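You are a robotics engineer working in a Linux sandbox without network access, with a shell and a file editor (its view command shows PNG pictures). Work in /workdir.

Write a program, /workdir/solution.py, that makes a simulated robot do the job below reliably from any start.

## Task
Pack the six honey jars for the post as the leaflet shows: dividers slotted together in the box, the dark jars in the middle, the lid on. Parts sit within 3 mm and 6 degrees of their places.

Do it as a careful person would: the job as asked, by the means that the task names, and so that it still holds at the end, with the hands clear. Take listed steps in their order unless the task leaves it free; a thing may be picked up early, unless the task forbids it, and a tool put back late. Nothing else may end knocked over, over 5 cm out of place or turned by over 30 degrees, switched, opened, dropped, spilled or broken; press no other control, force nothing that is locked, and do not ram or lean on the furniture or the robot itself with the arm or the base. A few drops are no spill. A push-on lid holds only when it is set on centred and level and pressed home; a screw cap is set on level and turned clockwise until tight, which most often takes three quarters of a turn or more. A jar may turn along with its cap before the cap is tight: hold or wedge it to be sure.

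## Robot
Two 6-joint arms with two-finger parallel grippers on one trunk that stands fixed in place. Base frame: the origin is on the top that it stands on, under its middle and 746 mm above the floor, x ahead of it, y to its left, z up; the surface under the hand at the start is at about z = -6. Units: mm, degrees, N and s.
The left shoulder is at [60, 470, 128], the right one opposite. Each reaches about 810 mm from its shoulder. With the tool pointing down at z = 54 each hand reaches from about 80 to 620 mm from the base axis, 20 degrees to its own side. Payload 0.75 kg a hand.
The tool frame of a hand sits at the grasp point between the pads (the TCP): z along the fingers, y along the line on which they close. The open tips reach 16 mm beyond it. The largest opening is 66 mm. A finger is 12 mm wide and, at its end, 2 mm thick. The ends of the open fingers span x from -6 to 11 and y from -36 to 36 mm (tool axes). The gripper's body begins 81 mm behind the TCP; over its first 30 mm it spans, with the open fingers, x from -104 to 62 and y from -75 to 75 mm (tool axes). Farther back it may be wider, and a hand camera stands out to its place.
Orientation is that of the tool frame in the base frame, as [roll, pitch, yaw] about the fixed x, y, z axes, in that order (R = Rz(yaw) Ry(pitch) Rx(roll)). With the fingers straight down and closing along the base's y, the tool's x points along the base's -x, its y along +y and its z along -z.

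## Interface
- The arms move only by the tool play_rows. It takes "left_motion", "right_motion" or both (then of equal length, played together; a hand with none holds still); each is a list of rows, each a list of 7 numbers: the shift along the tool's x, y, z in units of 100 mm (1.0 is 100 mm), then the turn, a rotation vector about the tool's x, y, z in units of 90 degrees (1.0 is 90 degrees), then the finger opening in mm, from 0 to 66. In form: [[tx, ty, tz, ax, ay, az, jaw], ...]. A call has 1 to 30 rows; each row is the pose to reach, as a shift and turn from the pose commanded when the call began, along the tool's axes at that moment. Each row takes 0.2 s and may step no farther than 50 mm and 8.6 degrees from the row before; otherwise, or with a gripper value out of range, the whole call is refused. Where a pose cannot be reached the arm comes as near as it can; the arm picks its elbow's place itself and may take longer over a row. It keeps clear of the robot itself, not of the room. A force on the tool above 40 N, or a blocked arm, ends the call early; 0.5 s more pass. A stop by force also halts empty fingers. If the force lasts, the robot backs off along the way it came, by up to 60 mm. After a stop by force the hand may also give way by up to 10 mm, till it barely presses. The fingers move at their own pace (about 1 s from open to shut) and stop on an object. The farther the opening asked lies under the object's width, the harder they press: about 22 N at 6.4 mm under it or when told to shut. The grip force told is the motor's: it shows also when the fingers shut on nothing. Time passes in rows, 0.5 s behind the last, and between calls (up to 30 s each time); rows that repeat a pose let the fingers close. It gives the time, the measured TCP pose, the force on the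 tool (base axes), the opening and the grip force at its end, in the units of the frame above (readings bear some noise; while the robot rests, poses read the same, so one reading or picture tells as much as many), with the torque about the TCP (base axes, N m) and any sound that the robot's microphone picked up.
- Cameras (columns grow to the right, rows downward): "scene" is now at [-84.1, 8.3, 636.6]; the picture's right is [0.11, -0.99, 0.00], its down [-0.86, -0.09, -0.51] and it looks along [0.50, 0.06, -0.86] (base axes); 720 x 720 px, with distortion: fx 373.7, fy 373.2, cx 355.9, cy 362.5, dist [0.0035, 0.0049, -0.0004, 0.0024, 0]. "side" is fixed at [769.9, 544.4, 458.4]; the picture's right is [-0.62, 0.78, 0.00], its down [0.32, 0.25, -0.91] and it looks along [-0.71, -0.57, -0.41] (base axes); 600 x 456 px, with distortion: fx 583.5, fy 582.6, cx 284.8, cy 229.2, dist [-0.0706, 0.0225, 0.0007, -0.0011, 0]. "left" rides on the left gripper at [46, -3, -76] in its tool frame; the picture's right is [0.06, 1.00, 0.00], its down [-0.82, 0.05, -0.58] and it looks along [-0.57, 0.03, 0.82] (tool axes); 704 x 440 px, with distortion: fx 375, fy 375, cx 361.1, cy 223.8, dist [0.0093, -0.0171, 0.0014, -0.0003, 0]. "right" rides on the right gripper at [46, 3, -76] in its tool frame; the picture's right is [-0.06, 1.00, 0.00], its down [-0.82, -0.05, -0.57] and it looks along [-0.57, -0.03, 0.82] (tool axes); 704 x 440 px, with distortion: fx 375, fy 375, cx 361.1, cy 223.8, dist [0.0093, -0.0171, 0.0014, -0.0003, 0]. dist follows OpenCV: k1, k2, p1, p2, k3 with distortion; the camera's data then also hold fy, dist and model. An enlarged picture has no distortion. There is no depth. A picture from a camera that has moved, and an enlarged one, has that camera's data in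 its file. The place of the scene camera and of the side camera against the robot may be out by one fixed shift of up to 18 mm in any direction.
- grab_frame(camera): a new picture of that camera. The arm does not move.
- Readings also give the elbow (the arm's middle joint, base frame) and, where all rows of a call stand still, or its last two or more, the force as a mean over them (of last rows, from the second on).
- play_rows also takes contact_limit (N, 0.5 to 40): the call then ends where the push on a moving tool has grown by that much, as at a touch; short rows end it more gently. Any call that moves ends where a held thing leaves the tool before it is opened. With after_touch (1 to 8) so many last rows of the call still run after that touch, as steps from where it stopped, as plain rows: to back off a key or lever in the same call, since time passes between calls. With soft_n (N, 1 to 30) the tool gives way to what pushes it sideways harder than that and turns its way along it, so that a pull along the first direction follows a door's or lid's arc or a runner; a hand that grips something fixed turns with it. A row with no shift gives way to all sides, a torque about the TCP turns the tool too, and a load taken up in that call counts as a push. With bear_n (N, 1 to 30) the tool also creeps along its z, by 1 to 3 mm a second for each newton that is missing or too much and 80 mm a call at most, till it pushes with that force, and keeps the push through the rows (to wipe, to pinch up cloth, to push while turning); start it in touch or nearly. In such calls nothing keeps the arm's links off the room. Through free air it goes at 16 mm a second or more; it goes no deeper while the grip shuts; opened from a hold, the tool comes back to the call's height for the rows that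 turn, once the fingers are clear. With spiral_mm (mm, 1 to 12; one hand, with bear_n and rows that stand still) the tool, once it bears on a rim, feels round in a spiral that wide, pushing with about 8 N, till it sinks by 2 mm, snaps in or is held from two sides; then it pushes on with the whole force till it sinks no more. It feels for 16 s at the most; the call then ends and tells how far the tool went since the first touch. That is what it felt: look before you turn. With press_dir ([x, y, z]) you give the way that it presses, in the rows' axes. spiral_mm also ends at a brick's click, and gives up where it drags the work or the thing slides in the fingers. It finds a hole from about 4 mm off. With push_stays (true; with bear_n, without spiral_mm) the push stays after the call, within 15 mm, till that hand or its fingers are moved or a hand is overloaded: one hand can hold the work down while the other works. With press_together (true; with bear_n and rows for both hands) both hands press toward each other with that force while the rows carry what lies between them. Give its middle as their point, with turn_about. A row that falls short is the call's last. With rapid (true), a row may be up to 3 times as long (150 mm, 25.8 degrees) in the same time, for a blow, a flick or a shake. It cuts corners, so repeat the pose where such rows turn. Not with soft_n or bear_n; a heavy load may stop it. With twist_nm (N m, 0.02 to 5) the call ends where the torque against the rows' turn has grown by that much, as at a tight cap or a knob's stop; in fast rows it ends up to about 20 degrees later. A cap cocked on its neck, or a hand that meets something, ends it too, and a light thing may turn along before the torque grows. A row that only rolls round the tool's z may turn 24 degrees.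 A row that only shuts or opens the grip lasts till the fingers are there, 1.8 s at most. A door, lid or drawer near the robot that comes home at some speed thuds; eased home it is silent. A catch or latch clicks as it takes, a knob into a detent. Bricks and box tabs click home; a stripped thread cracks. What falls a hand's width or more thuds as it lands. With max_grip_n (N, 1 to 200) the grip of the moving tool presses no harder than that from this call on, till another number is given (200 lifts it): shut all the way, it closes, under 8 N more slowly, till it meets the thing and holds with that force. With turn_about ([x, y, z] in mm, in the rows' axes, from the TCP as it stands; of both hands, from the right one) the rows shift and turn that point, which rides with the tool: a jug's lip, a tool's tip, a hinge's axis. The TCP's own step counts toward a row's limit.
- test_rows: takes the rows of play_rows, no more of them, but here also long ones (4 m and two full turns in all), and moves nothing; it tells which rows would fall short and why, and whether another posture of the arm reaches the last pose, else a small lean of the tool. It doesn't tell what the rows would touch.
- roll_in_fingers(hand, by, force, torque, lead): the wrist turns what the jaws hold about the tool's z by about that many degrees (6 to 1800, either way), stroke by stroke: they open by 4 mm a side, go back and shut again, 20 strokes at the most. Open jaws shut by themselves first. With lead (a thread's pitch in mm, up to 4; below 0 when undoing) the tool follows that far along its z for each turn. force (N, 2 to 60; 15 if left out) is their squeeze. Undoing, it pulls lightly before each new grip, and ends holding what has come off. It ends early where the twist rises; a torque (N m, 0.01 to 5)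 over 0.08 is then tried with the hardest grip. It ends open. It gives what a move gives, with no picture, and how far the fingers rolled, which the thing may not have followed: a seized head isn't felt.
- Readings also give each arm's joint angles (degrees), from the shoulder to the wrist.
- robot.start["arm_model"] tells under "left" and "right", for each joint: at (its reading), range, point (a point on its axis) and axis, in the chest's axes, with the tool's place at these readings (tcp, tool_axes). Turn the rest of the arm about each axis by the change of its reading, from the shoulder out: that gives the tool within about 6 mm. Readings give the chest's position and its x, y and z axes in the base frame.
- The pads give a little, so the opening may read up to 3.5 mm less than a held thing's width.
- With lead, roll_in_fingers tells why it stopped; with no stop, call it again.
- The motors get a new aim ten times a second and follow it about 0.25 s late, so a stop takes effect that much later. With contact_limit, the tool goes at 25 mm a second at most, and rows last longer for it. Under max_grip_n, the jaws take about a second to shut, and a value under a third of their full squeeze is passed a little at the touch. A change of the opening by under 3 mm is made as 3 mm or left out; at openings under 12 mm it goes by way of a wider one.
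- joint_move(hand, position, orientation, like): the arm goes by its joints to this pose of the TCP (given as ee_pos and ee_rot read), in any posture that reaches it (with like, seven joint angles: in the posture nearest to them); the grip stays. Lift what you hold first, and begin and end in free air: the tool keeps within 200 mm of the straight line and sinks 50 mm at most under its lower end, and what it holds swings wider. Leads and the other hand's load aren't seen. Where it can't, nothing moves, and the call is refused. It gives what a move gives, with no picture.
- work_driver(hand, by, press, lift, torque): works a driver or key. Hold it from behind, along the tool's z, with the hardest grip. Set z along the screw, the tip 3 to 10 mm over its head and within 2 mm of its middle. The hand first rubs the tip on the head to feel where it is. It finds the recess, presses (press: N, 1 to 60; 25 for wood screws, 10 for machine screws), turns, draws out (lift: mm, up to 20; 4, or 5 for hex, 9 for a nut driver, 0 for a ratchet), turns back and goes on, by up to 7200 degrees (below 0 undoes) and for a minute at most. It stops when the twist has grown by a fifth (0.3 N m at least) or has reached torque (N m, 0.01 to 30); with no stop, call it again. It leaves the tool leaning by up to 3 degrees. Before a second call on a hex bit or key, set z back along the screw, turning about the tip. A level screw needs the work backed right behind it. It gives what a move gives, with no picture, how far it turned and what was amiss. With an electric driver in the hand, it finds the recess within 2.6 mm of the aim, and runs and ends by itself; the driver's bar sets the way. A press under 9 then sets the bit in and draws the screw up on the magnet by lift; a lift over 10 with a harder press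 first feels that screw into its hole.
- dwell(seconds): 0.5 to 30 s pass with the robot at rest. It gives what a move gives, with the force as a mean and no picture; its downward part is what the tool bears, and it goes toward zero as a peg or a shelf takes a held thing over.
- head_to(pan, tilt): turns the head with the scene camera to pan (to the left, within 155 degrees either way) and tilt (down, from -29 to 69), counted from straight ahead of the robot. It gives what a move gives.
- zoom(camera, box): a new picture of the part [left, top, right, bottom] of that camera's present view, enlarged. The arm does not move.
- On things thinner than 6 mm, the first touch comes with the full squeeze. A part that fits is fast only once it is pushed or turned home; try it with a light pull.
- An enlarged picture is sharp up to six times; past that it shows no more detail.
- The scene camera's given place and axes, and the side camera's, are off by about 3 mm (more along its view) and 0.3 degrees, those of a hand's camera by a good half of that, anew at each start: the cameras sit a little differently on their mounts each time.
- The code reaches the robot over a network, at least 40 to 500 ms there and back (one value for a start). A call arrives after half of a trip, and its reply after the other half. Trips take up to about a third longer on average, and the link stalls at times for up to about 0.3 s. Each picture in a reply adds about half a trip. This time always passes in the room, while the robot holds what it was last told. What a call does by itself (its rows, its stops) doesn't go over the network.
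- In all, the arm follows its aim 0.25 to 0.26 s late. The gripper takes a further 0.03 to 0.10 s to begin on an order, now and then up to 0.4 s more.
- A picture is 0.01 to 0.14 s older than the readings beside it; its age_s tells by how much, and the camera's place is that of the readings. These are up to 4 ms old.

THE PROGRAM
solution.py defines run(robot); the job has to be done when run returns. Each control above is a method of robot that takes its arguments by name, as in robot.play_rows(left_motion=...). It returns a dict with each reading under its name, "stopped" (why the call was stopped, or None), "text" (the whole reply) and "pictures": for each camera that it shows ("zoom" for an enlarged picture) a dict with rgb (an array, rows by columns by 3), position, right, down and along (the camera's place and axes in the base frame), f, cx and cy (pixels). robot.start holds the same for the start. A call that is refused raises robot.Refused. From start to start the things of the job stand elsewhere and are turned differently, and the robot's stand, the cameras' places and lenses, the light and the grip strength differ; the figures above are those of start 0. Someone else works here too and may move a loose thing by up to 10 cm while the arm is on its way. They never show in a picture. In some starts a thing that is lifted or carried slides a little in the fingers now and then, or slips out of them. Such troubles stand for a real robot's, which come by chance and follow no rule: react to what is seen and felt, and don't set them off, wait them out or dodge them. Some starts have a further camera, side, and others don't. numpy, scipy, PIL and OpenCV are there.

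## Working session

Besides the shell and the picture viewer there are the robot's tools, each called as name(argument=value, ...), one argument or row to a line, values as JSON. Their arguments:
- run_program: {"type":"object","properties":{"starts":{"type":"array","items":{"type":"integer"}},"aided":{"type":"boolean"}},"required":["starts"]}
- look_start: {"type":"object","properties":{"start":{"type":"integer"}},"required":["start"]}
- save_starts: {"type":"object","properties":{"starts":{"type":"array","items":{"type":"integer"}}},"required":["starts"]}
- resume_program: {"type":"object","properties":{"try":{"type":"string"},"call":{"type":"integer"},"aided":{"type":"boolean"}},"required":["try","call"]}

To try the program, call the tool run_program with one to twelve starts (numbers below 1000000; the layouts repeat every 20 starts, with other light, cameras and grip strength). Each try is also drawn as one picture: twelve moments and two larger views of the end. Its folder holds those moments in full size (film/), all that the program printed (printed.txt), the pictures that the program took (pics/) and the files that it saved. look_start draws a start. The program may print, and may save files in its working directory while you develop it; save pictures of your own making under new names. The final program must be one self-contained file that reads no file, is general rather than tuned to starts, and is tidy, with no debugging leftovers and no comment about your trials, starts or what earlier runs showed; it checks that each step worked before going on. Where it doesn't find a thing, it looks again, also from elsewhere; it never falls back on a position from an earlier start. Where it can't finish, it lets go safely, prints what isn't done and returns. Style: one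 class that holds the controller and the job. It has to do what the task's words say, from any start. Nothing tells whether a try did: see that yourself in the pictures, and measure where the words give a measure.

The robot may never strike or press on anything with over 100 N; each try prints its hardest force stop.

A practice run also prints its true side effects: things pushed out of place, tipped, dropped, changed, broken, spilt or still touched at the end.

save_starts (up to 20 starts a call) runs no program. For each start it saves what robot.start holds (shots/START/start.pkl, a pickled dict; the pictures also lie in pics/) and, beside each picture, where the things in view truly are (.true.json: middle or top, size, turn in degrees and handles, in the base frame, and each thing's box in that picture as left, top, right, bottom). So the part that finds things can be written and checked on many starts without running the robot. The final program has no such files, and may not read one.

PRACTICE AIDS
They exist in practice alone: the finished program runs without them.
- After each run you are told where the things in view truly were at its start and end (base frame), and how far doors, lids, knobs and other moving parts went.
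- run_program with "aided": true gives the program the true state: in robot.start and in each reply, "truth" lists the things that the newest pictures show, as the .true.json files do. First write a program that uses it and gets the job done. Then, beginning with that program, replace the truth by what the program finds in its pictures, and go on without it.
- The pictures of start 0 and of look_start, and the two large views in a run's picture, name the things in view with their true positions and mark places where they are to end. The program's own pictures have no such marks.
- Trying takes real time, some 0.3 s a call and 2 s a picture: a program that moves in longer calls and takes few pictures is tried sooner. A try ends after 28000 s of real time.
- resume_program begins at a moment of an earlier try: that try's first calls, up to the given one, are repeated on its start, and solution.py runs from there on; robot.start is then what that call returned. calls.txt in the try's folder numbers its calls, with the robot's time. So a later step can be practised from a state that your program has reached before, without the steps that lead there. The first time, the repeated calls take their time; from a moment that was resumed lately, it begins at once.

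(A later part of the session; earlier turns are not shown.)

```bash
cd /workdir && cat src/50_job.py
```

```text
    # ------------------------------------------------------------ looking with the hands

    def calibrate(self, hand):
        """First look with a hand: where its camera sits, and how far the arm is off."""
        arm, side, middle = self.arm[hand], SIDE[hand], self.pose["box"][:3, 3]
        for aside, height in ((130, 170), (90, 140), (170, 200)):
            if arm.calibrated:
                return
            spot = [max(middle[0], 170), middle[1] + side * aside, self.level + height]
            self.move(hand, fingers_down(spot, -side * 90), jaw=OPEN)
            picture = self.robot.grab_frame(camera=hand)["pictures"][hand]
            view = self.view_of(picture, hand, near=True)
            view.clear[:] = True
            self.remember("fingers", self.pose[hand], hand, fingers_shape(self.width(hand), arm.mount[:3, 3]))
            if self.fit([(view, ["fingers"])], {"fingers": [2, 2, 2, 0, 0, 0]})[hand, "fingers"][0] > 0.6:
                arm.mount = inverse(self.pose["fingers"]) @ arm.mount
            self.forget("fingers")
            view, doubt, expected = self.view_of(picture, hand, near=True), self.hand_doubt(hand), self.pose[hand]
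            quality = self.fit([(view, list(self.shape))], {hand: doubt}, tries=160)
            arm.calibrated = overall(quality.values()) > 0.6 and quality[hand, "box"][1] > 40
            if arm.calibrated:
                self.learn_error(hand, doubt)
            else:
                self.pose[hand] = expected
        if not arm.calibrated:
            raise RuntimeError(f"the {hand} hand's camera does not find the box")

    def look_at_part(self, hand, name):
        """Refines the poses of the hand and of the loose part under it."""
        view, doubt, before, kind = self.hand_view(hand), self.hand_doubt(hand), dict(self.pose), kind_of(name)
        lean = 0.3 if tilt_of(self.pose[name]) < 2 else 3
        for wider, least in ((1, 0.75), (4, 0.6 * 0.95 ** self.setbacks)):
            if kind in CARDS:
                loose = [wider, 0.7, 0.5, 0.7, 0.2, 0.4]
            else:
                loose = about(SHAPES[kind].middle, [*[1.5 * wider] * 3, lean, lean, 0.5 * wider * (kind == "lid")])
                loose = self.along_sight(self.overview, self.pose[name], loose, 2 * lean)
            share, count = self.fit([(view, list(self.shape))], {hand: doubt, name: loose}, 24 * wider)[hand, name]
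            if share > least and count >= 12:
                self.learn_error(hand, doubt)
                return
            self.pose.update(before)
        raise RuntimeError(f"the {TITLES[kind]} is no longer where it was seen")

    def look_at_load(self, hand, name, slide=1.5, twist=1.0):
        """Refines the poses of the box, the hand and the part in it, from both cameras.

        `slide` and `twist` tell how far the part may have sunk and turned between the pads.
        """
        self.check_grip(hand, name)
        names, self.closer = [n for n in self.shape if n == "box" or self.holder[n]], []
        sightings = [(self.hand_view(hand), names), (self.box_view(), names)]
        doubt, before = self.hand_doubt(hand), dict(self.pose)
        least = 0.75 if kind_of(name) != "lid" else 0.45 * (self.world(name)[2, 3] > self.level + BOX_H)
        for moved, wider, tries, strict in ((1, 1, 24, 1), (8, 2.5, 80, 0.9 ** self.setbacks)):
            free = {hand: doubt, name: self.play_in_grip(name, slide * wider, twist * wider),
                    "box": [moved, moved, 0.1, 0.03, 0.03, 0.7 * moved],
                    **{n: HANDLING[kind_of(n)].play for n in self.held_by("box")}}
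            quality = self.fit(sightings, free, tries)
            bare, filled, part = (overall([quality[camera, n] for camera in (hand, "scene") for n in group])
                                  for group in (["box"], ["box", *self.held_by("box")], [name]))
            box_there = max(bare, filled) >= least * strict
            if box_there and part > 0.6 * strict:
                self.learn_error(hand, doubt)
                return
            self.pose.update(before)
        raise RuntimeError(f"the {name} has shifted in the fingers" if box_there else "the box is not where it was")

    def play_in_grip(self, name, slide, twist):
        loose = [1.5, 0.8, slide, 0.8, twist, 0] if kind_of(name) in JARS else [1, 0.4, slide, 0.3, twist, 0.3]
        return about(apply(inverse(self.pose[name]), PAD), loose)

    # ------------------------------------------------------------ planning

    def strain(self, hand, tool, lift):
        """Cost of working at a tool pose and above it: grows with its lean, near the arm's limits and the trunk."""
        lean = 180 - tilt_of(tool)
        joints = self.joints_for(hand, tool) if lean < 70 else None
        lifted = self.joints_for(hand, raised(tool, lift)) if joints is not None else None
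        if lifted is None:
            return np.inf
        trunk = apply(inverse(tool), np.arange(20, 400, 20)[:, None] * Z)
        room = min(distance_to_block(trunk, *np.array(part)) for part in HAND_BLOCKS)
        roll = abs(joints[WRIST_ROLL])
        elbow = max(0, 65 - joints[ELBOW]) ** 2 / 25 + 2 * max(0, 34 - lifted[ELBOW]) + max(0, joints[ELBOW] - 135)
        wrist = roll / 100 + max(0, roll - 60) / 8 + max(0, 45 - joints[WRIST_BEND]) / 2
        return lean / 6 + elbow + wrist + max(0, 55 - room)

    def crowding(self, tool, openings, name):
        """Cost of the hand coming near the top or any thing but `name`, at a tool pose and any of `openings`."""
        finger = np.vstack([part + Y * opening / 2 for part in (wires(FINGER_WEDGE, 16), FINGER_KNUCKLE)
                            for opening in openings])
        body = (wires(corners(np.array(low) - 10, np.array(high) + 10), 7) for low, high in HAND_BLOCKS)
        points = apply(tool, np.vstack([finger, finger * [1, -1, 1], *body]))
        heights = points[:, 2] - self.level
        room = heights.min()
        if room < 2:
            return np.inf
        for other, model in self.shape.items():
            if other != name and np.linalg.norm((self.world(other) - tool)[:2, 3]) < 300:
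                local = apply(inverse(self.world(other)), points)
                room = min([room, *(distance_to_block(local, *part) for part in model.blocks)])
        unknown = np.clip(np.max(on_map(self.clutter, points) - heights), 0, 60)
        return max(0, 7 - room) ** 2 + 25 * max(0, -room) + unknown

    def approach(self, tool):
        """The poses by which an empty hand comes to a tool pose."""
        above = backed(tool, 55)
        return raised(above, max(0, self.level + 125 - above[2, 3])), above

    def easiest(self, hand, name, pose, grip, gaps, lift, stroke=(0 * X,), wary=False):
        """The cheapest way to hold a part at `pose`, among its symmetries and the open fingers' `gaps` to it.

        The hand is to go on from there by the shifts in `stroke`. If `wary`, the robot is asked
        whether its own body bars the way.
        """
        best = SimpleNamespace(cost=np.inf)
        poses = [pose @ spin for spin in symmetries(name)]
        strains = [self.strain(hand, pose @ grip.pose, lift) for pose in poses]
        for i, gap in itertools.product(np.argsort(strains), gaps):
            cost, opening = strains[i] + gaps[0] - gap, grip.size + gap
            tools = [frame(shift) @ poses[i] @ grip.pose for shift in stroke]
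            if cost < best.cost:
                cost += max(self.crowding(tool, np.linspace(grip.size, opening, 3), name) for tool in tools)
            if cost < best.cost and wary:
                cost += 300 * self.barred(hand, [*self.approach(tools[0]), *backed(tools[:2], -3)], opening)
            if cost < best.cost:
                best = SimpleNamespace(cost=cost, pose=poses[i], opening=opening, stroke=stroke[-1])
        return best

    def free_spot(self, hand):
        """A bare place on the top, with space all round, between the trunk and this arm if possible."""
        grid = self.ground(CELL)
        away = np.linalg.norm((grid - self.arm[hand].points[0] * [1, 0.42, 0]) * [0.15, 0.5, 0], axis=2)
        worth = np.minimum(self.space, 60) - away
        return frame(grid[np.unravel_index(worth.argmax(), worth.shape)])

    def goals(self, name, place):
        """What may be done with a part, each with its cost, hand, choice of grips and the pose that it ends in.

        A jar that has fallen over may first have to be stood up or laid on a free spot, or pushed into the open.
        """
        pose, usual = self.pose[name], HANDLING[kind_of(name)].grips
        goals = [("insert", 0, hand, usual, self.pose["box"] @ PLACES[place]) for hand in HANDS]
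        if kind_of(name) in JARS and tilt_of(pose) > 10:
            spots = {hand: self.free_spot(hand) for hand in HANDS}
            goals += [("set down", 50, hand, usual + SIDE_GRIPS, spots[hand]) for hand in HANDS]
            if all(np.linalg.norm((spot - pose)[:3, 3]) > 130 for spot in spots.values()):
                goals += [("set down", 95, hand, SIDE_GRIPS, spots[hand] @ ON_SIDE) for hand in HANDS]
        if kind_of(name) in JARS and tilt_of(pose) > 75 and pose[2, 3] < self.level + JAR_R + BOARD_T + 4:
            pushes = sum(plan.action == "push" for plan in self.tried[place])
            for hand, (shift, choice) in itertools.product(HANDS, PUSHES.items()):
                space = min(on_map(self.space, apply(pose, [Z * (JAR_H / 2 + 1.2 * shift)]))[0], 40)
                goals.append(("push", 220 + 25 * pushes - 1.5 * space, hand, choice, pose @ frame(Z * shift)))
        return goals

    def plan(self, name, place):
        """Chooses the hand, the grip and the goal for a part; a grip that keeps failing is shunned."""
        how, best = HANDLING[kind_of(name)], SimpleNamespace(cost=np.inf)
        for action, detour, hand, choice, goal in self.goals(name, place):
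            stroke = np.linspace(0, (goal - self.pose[name])[:3, 3], 3 if action == "push" else 1)
            for grip in choice if detour < best.cost else ():
                take = self.easiest(hand, name, self.pose[name], grip, how.gaps, 70, stroke, wary=self.setbacks > 0)
                failures = sum(plan.hand == hand and plan.grip is grip.pose for plan in self.tried[place])
                cost = detour + grip.cost + take.cost + 25 * failures * (failures - 1)
                if cost < best.cost:
                    put = self.easiest(hand, name, goal, grip, [LET_GO], how.clearance)
                    if cost + put.cost < best.cost:
                        best = SimpleNamespace(cost=cost + put.cost, action=action, name=name, hand=hand,
                                               grip=grip.pose, take=take, put=put)
        if np.isinf(best.cost):
            raise RuntimeError(f"no hand reaches both the {place} and its place")
        self.log("plan", place, best.cost, best.take.cost, best.put.cost, best.hand, best.action, best.take.opening, 180 - tilt_of(best.grip), best.grip[:3, 3], self.joints_for(best.hand, best.take.pose @ best.grip), self.joints_for(best.hand, best.put.pose @ best.grip))  # DEV
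        return best

    # ------------------------------------------------------------ handling parts

    def holds(self, hand, name):
        least, most = HANDLING[kind_of(name)].widths
        return least < self.width(hand) < most

    def check_grip(self, hand, name):
        if not self.holds(hand, name):
            raise RuntimeError(f"the {hand} hand does not hold the {name}")

    def reach(self, hand, name, grip, opening):
        """Brings the open fingers to a loose part."""
        self.move(hand, *self.approach(self.pose[name] @ grip), jaw=max(opening, 36))
        self.look_at_part(hand, name)
        self.move(hand, backed(self.pose[name] @ grip, 26), jaw=opening, pace=15)
        self.settle(hand, hand, backed(self.pose[name] @ grip, 26), [2, 1.2, 3, 1, 1, 1], rounds=4)
        self.look_at_part(hand, name)
        self.move(hand, self.pose[name] @ grip, pace=8)
        if not self.settle(hand, hand, self.pose[name] @ grip, [1.3, 0.6, 1.3, 0.7, 1, 0.7], rounds=6):
            raise RuntimeError(f"the fingers do not get to the {TITLES[kind_of(name)]}")

    def grasp(self, hand, name, place):
        """Shuts the fingers on a loose part; from then on it goes by the name of its place."""
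        self.set_jaw(hand, 0)
        self.remember(place, self.pose[name], hand)
        self.pose[place][1, 3] = 0
        self.forget(name)
        self.check_grip(hand, place)

    def tool_for(self, name, seat, height):
        """The tool pose that holds a part `height` over `seat`, a pose in the box's frame."""
        return self.pose["box"] @ raised(seat, height) @ inverse(self.pose[name])

    def underside(self, name):
        """Height of a part's lowest point over the top."""
        return apply(self.world(name), corners(*self.shape[name].blocks[0]))[:, 2].min() - self.level

    def carry(self, hand, name, seat, height):
        """Lifts a part over everything and brings it to `height` over `seat`."""
        rise = max(20, (66 if kind_of(name) in CARDS else 88) - self.underside(name))
        start, end = raised(self.pose[hand], rise), self.tool_for(name, seat, height)
        self.move(hand, raised(self.pose[hand], 20), pace=8, free_air=False)
        self.check_grip(hand, name)
        way = [start, raised(end, max(0, start[2, 3] - end[2, 3]))]
        self.move(hand, *(pose for pose in way if self.joints_for(hand, pose) is not None), end, pace=25)

    def height_over(self, name, seat):
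        """How far the highest corner of a part's underside is above its seat."""
        low, high = self.shape[name].blocks[0]
        self.log("miss", step_between(self.pose["box"] @ seat, self.world(name)), self.reading[f"{self.holder[name]}_wrist_force"])  # DEV
        return apply(inverse(self.pose["box"] @ seat) @ self.world(name), corners(low, high)[::2])[:, 2].max()

    def insert(self, hand, name, seat):
        """Lines a held part up just over the rim, dips it in and takes it down to its seat."""
        kind, rim = kind_of(name), BOX_H - seat[2, 3]
        how = HANDLING[kind]
        self.carry(hand, name, seat, how.clearance)
        self.look_at_load(hand, name, slide=4, twist=1.5 + 2 * self.setbacks)
        if kind not in CARDS:
            self.settle(hand, name, self.pose["box"] @ raised(seat, how.clearance), [1.5, 1.5, 4, 1.5, 1.5, 2])
        for _ in range(6):
            self.move(hand, self.tool_for(name, seat, rim + 7), pace=8)
            self.look_at_load(hand, name)
            if not self.settle(hand, name, self.pose["box"] @ raised(seat, rim - 1), how.tolerance, hover=5):
                continue
            self.dip(hand, name, self.height_over(name, seat) - rim + 6)
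            self.look_at_load(hand, name, twist=3)
            if self.height_over(name, seat) < rim - 2.5:
                break
        else:
            raise RuntimeError(f"the {name} does not go in")
        for push in (4, 10, 16):
            self.move(hand, self.tool_for(name, seat, 5), pace=5, free_air=False)
            if kind not in CARDS:
                self.look_at_load(hand, name)
                self.settle(hand, name, self.pose["box"] @ seat, how.tolerance, hover=4, rounds=6)
            self.dip(hand, name, min(self.height_over(name, seat), 8) + push)
            self.look_at_load(hand, name, twist=3)
            if self.height_over(name, seat) < 1 + push / 4:
                self.release(hand, name)
                return
        raise RuntimeError(f"the {name} does not go down to its seat")

    def set_down(self, hand, name, seat):
        """Puts a held part on the top, at a pose in the box's frame."""
        self.carry(hand, name, seat, HANDLING[kind_of(name)].clearance)
        self.move(hand, self.tool_for(name, seat, 15), pace=15)
        self.settle(hand, name, self.pose["box"] @ raised(seat, 15), [3, 3, 3, 1.5, 1.5, 3], rounds=4)
        self.check_grip(hand, name)
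        self.move(hand, self.tool_for(name, seat, -3), pace=4, free_air=False)
        self.release(hand, name)
        self.remember(self.new_name(kind_of(name)), self.world(name))
        self.forget(name)

    def release(self, hand, name):
        """Stops pressing, opens the fingers a little and draws them out upward."""
        self.drive(hand, [self.arm[hand].joints], free_air=False)
        self.remember(name, self.world(name), "box")
        self.set_jaw(hand, self.width(hand) + LET_GO, rows=4)
        self.move(hand, raised(self.pose[hand], 28), pace=10, free_air=False)
        self.retreat(hand)

    def retreat(self, hand):
        """Lifts the hand over everything, drawing it towards its shoulder where it must."""
        pose = raised(self.pose[hand], max(0, self.level + 135 + 25 * len(self.held_by(hand)) - self.pose[hand][2, 3]))
        inward = unit((self.arm[hand].points[0] - pose[:3, 3]) * [1, 1, 0])
        for back in range(0, 100, 10):
            if self.joints_for(hand, frame(inward * back) @ pose) is not None:
                self.move(hand, frame(inward * back) @ pose)
                return

    def clear_hands(self):
        """Brings both hands aside, whatever they were doing; a part that is held stays held."""
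        for hand in HANDS:
            self.forget(*(name for name in self.held_by(hand) if not self.holds(hand, name)))
            if not self.held_by(hand) and self.arm[hand].jaw == 0:
                self.set_jaw(hand, self.width(hand) + LET_GO)
            if "box" in self.pose and self.pose[hand][2, 3] < self.level + 130 + 20 * len(self.held_by(hand)):
                self.retreat(hand)
            self.park(hand)

    # ------------------------------------------------------------ the job

    def prepare(self, place):
        """Plans how to fill a place and readies the hands.

        A part that lies on the box is used first, one that has fallen over last.
        """
        def rank(name):
            x, y, _ = np.abs(apply(inverse(self.pose["box"]) @ self.pose[name], self.shape[name].middle))
            return x > BOX_L / 2 or y > BOX_W / 2, tilt_of(self.pose[name]) > 10

        names = sorted(self.seek(kind_of(place)), key=rank)
        name = names[self.setbacks // 3 % len(names)]
        plan = self.plan(name, place)
        while not self.arm[plan.hand].calibrated:
            self.clear_hands()
            self.calibrate(plan.hand)
            plan = self.plan(name, place)
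        self.park(OTHER[plan.hand])
        self.pose[name] = plan.take.pose
        self.tried[place].append(plan)
        return plan

    def pack(self, place):
        """Brings a loose part to its place, or a step nearer to it."""
        plan = self.prepare(place)
        self.reach(plan.hand, plan.name, plan.grip, plan.take.opening)
        if plan.action == "push":
            self.move(plan.hand, frame(plan.take.stroke) @ self.pose[plan.hand], pace=5, free_air=False)
        else:
            self.grasp(plan.hand, plan.name, place)
            bring = self.insert if plan.action == "insert" else self.set_down
            bring(plan.hand, place, inverse(self.pose["box"]) @ plan.put.pose)

    def pack_held(self, hand, place):
        """Goes on with a part that is still in a hand. A jar that is held awkwardly is stood on the top first."""
        grip = SimpleNamespace(pose=inverse(self.pose[place]), size=self.width(hand))
        packed, aside = (self.easiest(hand, place, goal, grip, [LET_GO], HANDLING[kind_of(place)].clearance)
                         for goal in (self.pose["box"] @ PLACES[place], self.free_spot(hand)))
        self.log("held", packed.cost, aside.cost)  # DEV
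        if kind_of(place) in JARS and aside.cost + 40 < packed.cost:
            self.set_down(hand, place, inverse(self.pose["box"]) @ aside.pose)
        elif np.isfinite(packed.cost):
            self.insert(hand, place, inverse(self.pose["box"]) @ packed.pose)
        else:
            raise RuntimeError(f"the {hand} hand no longer reaches the box")

    def empty_hands(self):
        for hand in HANDS:
            for name in self.held_by(hand):
                pose = frame(Z * (self.world(name)[2, 3] - self.level - self.underside(name)), self.world(name)[:3, :3])
                self.set_down(hand, name, inverse(self.pose["box"]) @ self.free_spot(hand) @ pose)

    def unpacked(self):
        return [place for place in PLACES if self.holder.get(place) != "box"]

    def advance(self):
        """One round of the job: looks at how things stand and does the next step, if there is one."""
        self.clear_hands()
        self.survey()
        self.done = not self.unpacked()
        if not self.done:
            place = self.unpacked()[0]
            self.log("=====", place)  # DEV
            if any(name != place for hand in HANDS for name in self.held_by(hand)):
                self.empty_hands()
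            elif self.holder.get(place) in HANDS:
                self.pack_held(self.holder[place], place)
            else:
                self.pack(place)

    def attempt(self, step):
        try:
            step()
            self.setbacks = 0
        except (RuntimeError, np.linalg.LinAlgError, self.robot.Refused) as trouble:
            print(f"Setback: {trouble}")
            self.setbacks += 1
            for arm in self.arm.values():
                arm.aim_known = False

    def run(self):
        for _ in range(40):
            self.attempt(self.advance)
            if self.done:
                print("The jars are packed and the lid is on.")
                return
            if self.setbacks == 7:
                break
        for step in (self.clear_hands, self.empty_hands, self.clear_hands):
            self.attempt(step)
        print("Not done:", ", ".join(self.unpacked()) or "the last check")


def run(robot):
    HoneyPacker(robot).run()
```

```bash
cd /workdir && cat src/25_arm.py src/20_class.py
```

```text
    # ------------------------------------------------------------ arm model

    def new_arm(self, hand):
        """An arm's state. Its error has four parts of six numbers: joint offsets, sag per
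        lever, the shift and turn of the world against the base, and a local remainder."""
        model = self.robot.start["arm_model"][hand]
        chest = np.array(self.robot.start["chest position"])
        spread = np.r_[1, 1, 1, 3, 3, 3, 0, 0.6, 0.5, 1, 0.7, 0, 11, 11, 7, 0.3, 0.3, 0.3, REMAINDER]
        return SimpleNamespace(
            zero=np.array(model["at"])[JOINTS], limits=np.array(model["range"])[JOINTS],
            points=np.array(model["point"])[JOINTS] + chest, axes=unit(np.array(model["axis"])[JOINTS]),
            tool=frame(model["tcp"] + chest, Rotation.from_matrix(np.transpose(model["tool_axes"])).as_matrix()),
            error=np.zeros(24), covariance=np.diag(spread ** 2.0), calibrated=False, mount=None,
            aim=self.read_pose(hand), aim_known=False, jaw=OPEN, joints=None, lag=np.zeros(6))

    def read_pose(self, hand):
        rotation = Rotation.from_euler("xyz", self.reading[f"{hand}_ee_rot"], degrees=True)
        return frame(self.reading[f"{hand}_ee_pos"], rotation.as_matrix())

    def width(self, hand):
        return self.reading[f"{hand}_gripper_width"]

    def forward(self, hand, joints):
        """Tool pose, its Jacobian (per degree) and the joints' places for a perfect arm."""
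        arm, pose = self.arm[hand], np.eye(4)
        axes, points = np.zeros((2, 6, 3))
        for i, (axis, point, angle) in enumerate(zip(arm.axes, arm.points, joints - arm.zero)):
            axes[i], points[i] = pose[:3, :3] @ axis, apply(pose, point)
            rotation = turn(axis * angle)
            pose = pose @ frame(point - rotation @ point, rotation)
        pose = pose @ arm.tool
        return pose, np.vstack([np.radians(np.cross(axes, pose[:3, 3] - points)).T, axes.T]), points

    def true_pose(self, hand, joints):
        """World pose of the tool at these joint readings, and its Jacobian."""
        offset, sag, shift, remainder = self.arm[hand].error.reshape(4, 6)
        lever = self.forward(hand, joints)[1][2] / 10
        pose, jacobian, _ = self.forward(hand, joints + offset + sag * lever)
        pose = frame(shift[:3], turn(shift[3:])) @ pose
        return frame(pose[:3, 3] + remainder[:3], turn(remainder[3:]) @ pose[:3, :3]), jacobian

    def solve(self, hand, target, joints, model):
        """Joint angles near `joints` at which `model` gives the pose `target`, or None."""
        joints = np.array(joints, float)
        for _ in range(25):
            pose, jacobian = model(hand, joints)[:2]
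            gap = gap_between(pose, target)
            if np.abs(gap).max() < 0.005:
                return joints
            step = np.linalg.solve(jacobian.T @ jacobian + 1e-4 * np.eye(6), jacobian.T @ gap)
            joints += step * min(1, 25 / np.abs(step).max())
            joints[ELBOW] = max(joints[ELBOW], 3)
        return None

    def joints_for(self, hand, target):
        """Joint readings that bring the tool to a world pose, or None if it is out of reach."""
        arm = self.arm[hand]
        out = target[:3, 3] - 200 * target[:3, 2] - arm.points[0]
        if np.linalg.norm(out) > 630:
            return None
        azimuth = np.degrees(np.arctan2(out[1], out[0]))
        roll = wrapped(np.degrees(np.arctan2(-target[0, 1], target[1, 1])) - azimuth)
        joints = self.solve(hand, target, [-SIDE[hand] * azimuth, 5, 95, 0, 75, SIDE[hand] * roll], self.true_pose)
        if joints is None:
            return None
        joints[WRIST_ROLL] = wrapped(joints[WRIST_ROLL])
        inside = np.all((joints > arm.limits[:, 0] + 4) & (joints < arm.limits[:, 1] - 4))
        return joints if inside and min(joints[ELBOW], joints[WRIST_BEND]) > STRETCHED else None

    def take_reading(self, reply):
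        self.reading = reply
        for hand, arm in self.arm.items():
            joints = np.array(reply[f"{hand}_joint angles"])[JOINTS]
            pose, jacobian, _ = self.forward(hand, joints)
            gap = gap_between(pose, self.read_pose(hand))
            arm.joints = joints + np.linalg.solve(jacobian.T @ jacobian + np.eye(6), jacobian.T @ gap)
            if hand in self.pose:
                travel = gap_between(self.pose[hand], self.true_pose(hand, arm.joints)[0])
                fade = np.r_[np.ones(18), np.full(6, np.exp(-np.linalg.norm(travel * [1, 1, 1, 3, 3, 3]) / 200))]
                arm.error = arm.error * fade
                arm.covariance = arm.covariance * np.outer(fade, fade)
                arm.covariance[18:, 18:] += np.diag((1 - fade[18:] ** 2) * REMAINDER ** 2)
            self.pose[hand] = self.true_pose(hand, arm.joints)[0]

    def error_effect(self, hand):
        """How the tool's pose, along its own axes, depends on the arm's error."""
        pose, jacobian = self.true_pose(hand, self.arm[hand].joints)
        shift = np.eye(6)
        shift[:3, 3:] = np.radians(np.cross(np.eye(3), pose[:3, 3])).T
        effect = np.hstack([jacobian, jacobian * jacobian[2] / 10, shift, np.eye(6)])
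        return np.kron(np.eye(2), pose[:3, :3].T) @ effect

    def hand_doubt(self, hand):
        effect = self.error_effect(hand)
        return np.sqrt(np.diag(effect @ self.arm[hand].covariance @ effect.T) + REMAINDER ** 2)

    def learn_error(self, hand, doubt):
        """Kalman update of the arm's error from the hand pose just fitted with prior `doubt`."""
        arm, effect = self.arm[hand], self.error_effect(hand)
        surprise = step_between(self.true_pose(hand, arm.joints)[0], self.pose[hand])
        sharpness = np.linalg.inv(self.covariance[hand])
        information = sharpness - np.diag(doubt ** -2.0)
        soften = np.linalg.inv(np.eye(6) + information * (REMAINDER / 8) ** 2)
        information, evidence = soften @ information, soften @ sharpness @ surprise
        shared = arm.covariance @ effect.T
        gain = shared @ np.linalg.inv(np.eye(6) + information @ effect @ shared)
        arm.error = arm.error + gain @ evidence
        covariance = arm.covariance - gain @ information @ shared.T
        arm.covariance = (covariance + covariance.T) / 2
        self.pose[hand] = self.true_pose(hand, arm.joints)[0]

    # ------------------------------------------------------------ motion

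    def play(self, hand, aims, jaw=None):
        """Sends aims (poses in the frame of the readings) as rows."""
        arm = self.arm[hand]
        arm.jaw = arm.jaw if jaw is None else float(np.clip(jaw, 0, OPEN))
        path = [arm.aim]
        for aim in aims:
            start, step = path[-1], step_between(path[-1], aim)
            count = int(max(np.linalg.norm(step[:3]) / 48, np.linalg.norm(step[3:]) / 8)) + 1
            path += [stepped(start, step * (i + 1) / count) for i in range(count)]
        for first in range(1, len(path), 18):
            part = path[first:first + 18]
            rows = [[*(step_between(arm.aim, aim) / ROW_UNITS).tolist(), arm.jaw] for aim in part]
            self.take_reading(self.robot.play_rows(**{f"{hand}_motion": rows}))
            arm.aim = part[-1]
            if self.reading["stopped"] or "hand out of reach" in self.reading["text"]:
                for each in HANDS:
                    self.arm[each].aim, self.arm[each].aim_known = self.read_pose(each), False
                raise RuntimeError(self.reading["stopped"] or f"the {hand} hand falls short")

    def lead(self, hand, joints, way):
        """How far the joints' aims must lie off to bear the arm's weight and to move it `way`.

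        A joint whose `way` is zero is aimed at the middle of its friction, so that it stays put.
        """
        points = self.forward(hand, joints)[2]
        reach = np.linalg.norm((points[WRIST_BEND] - points[SHOULDER])[:2])
        sag = np.array([0, 0.2 - reach / 300, -0.3, 0, -0.05, 0])
        friction = np.array([0.13, 0.3 + reach / 600, 0.38, 0.17, 0.24, 0.15])
        return sag + self.arm[hand].lag + way * friction

    def drive(self, hand, path, jaw=None, free_air=True):
        """Takes the joints along `path`. In free air, what they fall short is noted for the next move."""
        arm = self.arm[hand]
        before, way, aims = arm.joints, np.zeros(6), []
        for joints in path:
            moving = np.abs(joints - before) > 0.02
            way, before = np.where(moving, np.sign(joints - before), way), np.where(moving, joints, before)
            aims.append(self.forward(hand, joints + self.lead(hand, joints, way))[0])
        self.play(hand, aims, jaw)
        self.log("joints", way, path[-1] - arm.joints, arm.lag, arm.joints[ELBOW])  # DEV
        if free_air:
            short = np.clip(path[-1] - arm.joints, -0.4, 0.4) * (way != 0)
            arm.lag = np.clip(0.95 * arm.lag + 0.25 * short, -0.5, 0.5)

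    def path_through(self, hand, targets, pace):
        """Joint angles that take the tool in straight lines through world poses, at `pace` mm a row."""
        path, start = [self.arm[hand].joints], self.pose[hand]
        for target in targets:
            goal = self.joints_for(hand, target)
            if goal is None:
                raise RuntimeError(f"the {hand} hand cannot reach {np.round(target[:3, 3])}")
            first, shift = path[-1], target[:3, 3] - start[:3, 3]
            count = int(max(np.linalg.norm(shift), 4 * np.abs(goal - first).max()) / pace) + 1
            shares = np.arange(1, count + 1) / count
            if target is targets[-1]:
                shares = np.r_[shares[:-1], 1 - 0.4 / count, 1 - 0.1 / count, 1, 1]
            for t in shares:
                rotation = self.true_pose(hand, first + t * (goal - first))[0][:3, :3]
                path.append(self.solve(hand, frame(start[:3, 3] + t * shift, rotation), path[-1], self.true_pose))
                if path[-1] is None:
                    raise RuntimeError(f"the {hand} hand finds no way to {np.round(target[:3, 3])}")
            start = target
        return path[1:]

    def move(self, hand, *targets, jaw=None, pace=35.0, free_air=True):
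        self.drive(hand, self.path_through(hand, targets, pace), jaw, free_air)

    def barred(self, hand, targets, jaw):
        """Whether the robot would stop short on its way through world poses."""
        try:
            aims = [self.forward(hand, joints + self.lead(hand, joints, 0))[0]
                    for joints in self.path_through(hand, targets, 60)]
            rows = [[*(step_between(self.arm[hand].aim, aim) / ROW_UNITS).tolist(), float(jaw)] for aim in aims]
            return "fall short" in self.robot.test_rows(**{f"{hand}_motion": rows})["text"]
        except (RuntimeError, self.robot.Refused):
            return True

    def joint_effect(self, hand, name):
        """Shift and turn of the tool or of a held thing, in world axes, per degree of each joint."""
        jacobian = self.true_pose(hand, self.arm[hand].joints)[1]
        lever = self.world(name)[:3, 3] - self.pose[hand][:3, 3]
        jacobian[:3] += np.radians(np.cross(jacobian[3:].T, lever)).T
        return jacobian

    def settle(self, hand, name, target, tolerance, hover=0.0, rounds=15):
        """Creeps till the tool, or the held thing `name`, is within `tolerance` of a pose.

        With `hover` it ends that much higher, where a `dip` will take it through the pose.
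        Returns whether it came at least near to that.
        """
        arm, tolerance = self.arm[hand], np.array(tolerance, float)
        local = np.kron(np.eye(2), target[:3, :3].T) / tolerance[:, None]
        for done in range(rounds + 1):
            jacobian = self.joint_effect(hand, name)
            swing = jacobian[:, SHOULDER] / jacobian[2, SHOULDER]
            weigh = local @ (np.eye(6) - (hover > 0) * np.outer(swing - np.eye(6)[2], np.eye(6)[2]))
            miss, effect = weigh @ (gap_between(self.world(name), target) + hover * swing), weigh @ jacobian
            self.log("settle", miss * tolerance)  # DEV
            if np.abs(miss).max() < 1 + 0.04 * done or done == rounds:
                break
            # Each joint that moves adds its own scatter, so only those that pay are used.
            scatter = np.linalg.inv(self.joint_effect(hand, hand)) * SCATTER
            options = []
            for choice in range(1, 64):
                part = effect * ((choice >> np.arange(6)) & 1)
                step = np.linalg.solve(part.T @ part + 0.05 * np.eye(6), part.T @ miss)
                cost = np.sum((miss - part @ step) ** 2) + 0.5 * np.sum(part ** 2 @ scatter ** 2)
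                options.append((cost + 0.05 * step @ step, choice, step))
            self.drive(hand, [arm.joints + min(options)[2]] * 2)
        return np.abs(miss).max() < 3.5

    def dip(self, hand, name, depth):
        """Goes down by the shoulder alone, which keeps the alignment of all other joints."""
        step = -depth / self.joint_effect(hand, name)[2, SHOULDER]
        self.drive(hand, [self.arm[hand].joints + np.eye(6)[SHOULDER] * step * t for t in (0.5, 1, 1)], free_air=False)

    def fix_aim(self, hand):
        """Rows count from the last aim; a move by the joints, in free air, makes sure of it."""
        arm = self.arm[hand]
        if not arm.aim_known:
            angles = Rotation.from_matrix(arm.aim[:3, :3]).as_euler("xyz", degrees=True)
            self.take_reading(self.robot.joint_move(hand=hand, position=arm.aim[:3, 3].tolist(),
                                                    orientation=angles.tolist(),
                                                    like=list(self.reading[f"{hand}_joint angles"])))
            arm.aim_known, arm.lag = True, np.zeros(6)

    def set_jaw(self, hand, opening, rows=5):
        self.play(hand, [self.arm[hand].aim] * rows, opening)

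    def park(self, hand):
        """Takes a hand up and aside, out of the scene camera's view of the work."""
        home = fingers_down([250, SIDE[hand] * 400, 210], -SIDE[hand] * 50)
        if np.linalg.norm(home[:3, 3] - self.pose[hand][:3, 3]) > 50:
            self.move(hand, home, pace=45)
        self.fix_aim(hand)

class HoneyPacker:
    """The controller and the job. A step that goes wrong raises RuntimeError and is tried anew."""

    def __init__(self, robot):
        self.robot = robot
        self.reading = robot.start
        self.random = np.random.default_rng(0)
        self.pose, self.shape, self.holder, self.covariance = {}, {}, {}, {}
        self.white = {}
        self.overview, self.closer = None, []
        self.level, self.space, self.clutter = 0.0, None, None
        self.setbacks, self.done = 0, False
        self.tried = {place: [] for place in PLACES}
        self.arm = {hand: self.new_arm(hand) for hand in HANDS}
        self.take_reading(robot.start)
```

```bash
cd /workdir && cat dev/build.sh dev/lg.sh; cat runs/035_start65/printed.txt | cut -c1-200 | head -60; grep -n "plan\|PRINT\|!!\|=====" runs/035_start65/log.txt | cut -c1-260 | tail -50
```

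```text
#!/bin/bash
# build.sh dev|final
cd /workdir
if [ "$1" = final ]; then cat src/*.py | grep -v '# DEV$' > solution.py; elif [ "$1" = dev ]; then cat src/*.py dev/tail.py > solution.py; else cat src/*.py dev/tail.py dev/tail_$1.py > solution.py; fi
python3 -c "import ast;ast.parse(open('solution.py').read())"
#!/bin/bash
# lg.sh run from to [extra exclude regex] [width]
grep -v -E "candidate|mean force|\] grip|fit#[0-9]+ [slr]:[a-z0-9]+=0\.[0-4][0-9]/[0-9]+ [a-z]+ loose|${4:-XXXX}" /workdir/runs/$1/log.txt | awk -F'[][ ]' -v a=$2 -v b=$3 '($2>=a && $2<=b) || /^PRINT/' | cut -c1-${5:-200}
Setback: TEST light jar 1 0.8
Setback: TEST light jar 3 0.0
Setback: stopped in row 6 (right hand): the held thing left the tool; the commanded pose is now the measured one
Setback: the right hand falls short
Setback: the left hand falls short
Setback: the right hand falls short
Setback: the right hand falls short
Setback: the right hand falls short
Setback: the right hand falls short
Setback: the right hand falls short
Setback: the right hand falls short
Setback: the right hand falls short
Setback: the right hand falls short
Setback: the right hand falls short
Setback: the right hand falls short
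Not done: light jar 4, lid on top
real 1153 cpu 138
550:PRINT Setback: TEST light jar 1 0.8
617:[245 310] ===== light jar 1
622:[249 310] plan light jar 1 3.53 1.76 1.77 right insert 58.40 10.00 [ 0.09 0. 68.14] [ 52.44 5.78 116.34 -8.44 49.71 4.44] [79.58 35.23 70.86 -6.33 66.45 -7.29]
735:[286 356] ===== light jar 2
736:[286 356] plan light jar 2 5.40 1.74 3.66 right insert 58.40 10.00 [ 0.09 0. 68.14] [ 62.48 -3.11 127.55 -7.57 47.36 -1.09] [76.08 42.34 58.07 -8.47 72.01 4.68]
861:[330 410] ===== light jar 3
862:[330 410] plan light jar 3 6.11 6.07 0.05 right insert 58.40 0.00 [ 1.5 0. 68. ] [ 68.77 -17.84 141. -7.48 59.05 5.07] [72.6 25.97 85.86 -7.33 70.38 1.04]
872:[339] !! None {'heard': 'thud'}
873:PRINT Setback: TEST light jar 3 0.0
943:[349 438] ===== light jar 3
948:[353 438] plan light jar 3 5.63 5.58 0.05 right insert 58.40 0.00 [ 1.5 0. 68. ] [ 69.38 -17.17 140.51 -7.53 58.82 5.77] [72.56 25.91 85.98 -7.32 70.28 1.05]
957:[361] !! stopped in row 6 (right hand): the held thing left the tool; the commanded pose is now the measured one {'stopped in row 6 (right hand)': 'the held thing left the tool; the commanded pose is now the measured one'}
958:PRINT Setback: stopped in row 6 (right hand): the held thing left the tool; the commanded pose is now the measured one
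1050:[370 463] ===== light jar 3
1066:[385 463] plan light jar 3 76.50 6.09 20.41 right set down 58.40 55.00 [-5.69 0. 65.82] [120.08 7.78 133.83 -33.47 69.03 -31.79] [134.14 10.08 134.48 -65.7 70.49 138.84]
1162:[410 514] ===== light jar 3
1163:[410 514] plan light jar 3 3.53 1.82 1.71 right insert 58.40 10.00 [ 0.09 0. 68.14] [100.21 -6.5 132.55 -5.72 46.29 -9.53] [72.81 19.79 96.48 -8.05 55.91 1.69]
1289:[447 562] ===== light jar 4
1530:[462 594] plan light jar 4 139.64 82.01 7.64 right set down 47.40 45.00 [ 6.72 0. 64.6 ] [ 106.23 13.67 133.8 -107.74 28.64 149.19] [107.46 25.23 101.97 -17.44 99.37 -13.7 ]
1534:[466] !! None {'right hand out of reach, approached as far as the arm can': "row 1 (row 1: the arm would meet the robot's body; short by 4.0 mm and 0.0 degrees)"}
1535:PRINT Setback: the right hand falls short
1624:[474 612] ===== light jar 4
1947:[765 623] plan light jar 4 209.17 107.90 6.27 left set down 58.40 90.00 [ 8. 0. 58.5] [ 87.22 46.75 57.22 8.34 85.92 132.96] [107.19 1.65 131.73 -2.06 47.24 102. ]
1952:[770] !! None {'left hand out of reach, approached as far as the arm can': "row 1 (row 1: the arm would meet the robot's body; short by 11.0 mm and 1.0 degrees)"}
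1953:PRINT Setback: the left hand falls short
2025:[779 706] ===== light jar 4
2366:[1119 706] plan light jar 4 212.04 36.59 11.70 right push 20 90.00 [-23. 1.41 -19.49] [ 81.21 28.48 88.5 8.22 59.25 127.02] [ 78.57 17.02 112.64 32.07 46.47 105.25]
2424:[1133 808] ===== light jar 4
2425:[1133 808] plan light jar 4 72.64 15.00 7.64 right set down 58.40 45.00 [ 6.72 0. 64.6 ] [123.11 23.7 114.9 -61.44 64.97 108.23] [107.48 25.19 101.96 -17.44 99.35 -13.71]
2435:[1142] !! None {'right hand out of reach, approached as far as the arm can': "row 1 (row 1: the arm would meet the robot's body; short by 10.0 mm and 1.0 degrees)"}
2436:PRINT Setback: the right hand falls short
2438:[1144] !! None {'right hand out of reach, approached as far as the arm can': "row 1 (row 1: the arm would meet the robot's body; short by 23.0 mm and 1.0 degrees)"}
2439:PRINT Setback: the right hand falls short
2441:[1146] !! None {'right hand out of reach, approached as far as the arm can': "row 1 (row 1: the arm would meet the robot's body; short by 25.0 mm and 1.0 degrees)"}
2442:PRINT Setback: the right hand falls short
2443:[1148] !! None {'right hand out of reach, approached as far as the arm can': "row 1 (row 1: the arm would meet the robot's body; short by 25.0 mm and 1.0 degrees)"}
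2444:PRINT Setback: the right hand falls short
2445:[1150] !! None {'right hand out of reach, approached as far as the arm can': "row 1 (row 1: the arm would meet the robot's body; short by 25.0 mm and 1.0 degrees)"}
2446:PRINT Setback: the right hand falls short
2447:[1152] !! None {'right hand out of reach, approached as far as the arm can': "row 1 (row 1: the arm would meet the robot's body; short by 25.0 mm and 1.0 degrees)"}
2448:PRINT Setback: the right hand falls short
2449:[1154] !! None {'right hand out of reach, approached as far as the arm can': "row 1 (row 1: the arm would meet the robot's body; short by 24.0 mm and 1.0 degrees)"}
2450:PRINT Setback: the right hand falls short
2451:[1156] !! None {'right hand out of reach, approached as far as the arm can': "row 1 (row 1: the arm would meet the robot's body; short by 24.0 mm and 1.0 degrees)"}
2452:PRINT Setback: the right hand falls short
2453:[1157] !! None {'right hand out of reach, approached as far as the arm can': "row 1 (row 1: the arm would meet the robot's body; short by 24.0 mm and 2.0 degrees)"}
2454:PRINT Setback: the right hand falls short
2455:[1159] !! None {'right hand out of reach, approached as far as the arm can': "row 1 (row 1: the arm would meet the robot's body; short by 24.0 mm and 1.0 degrees)"}
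2456:PRINT Setback: the right hand falls short
2457:PRINT Not done: light jar 4, lid on top
```

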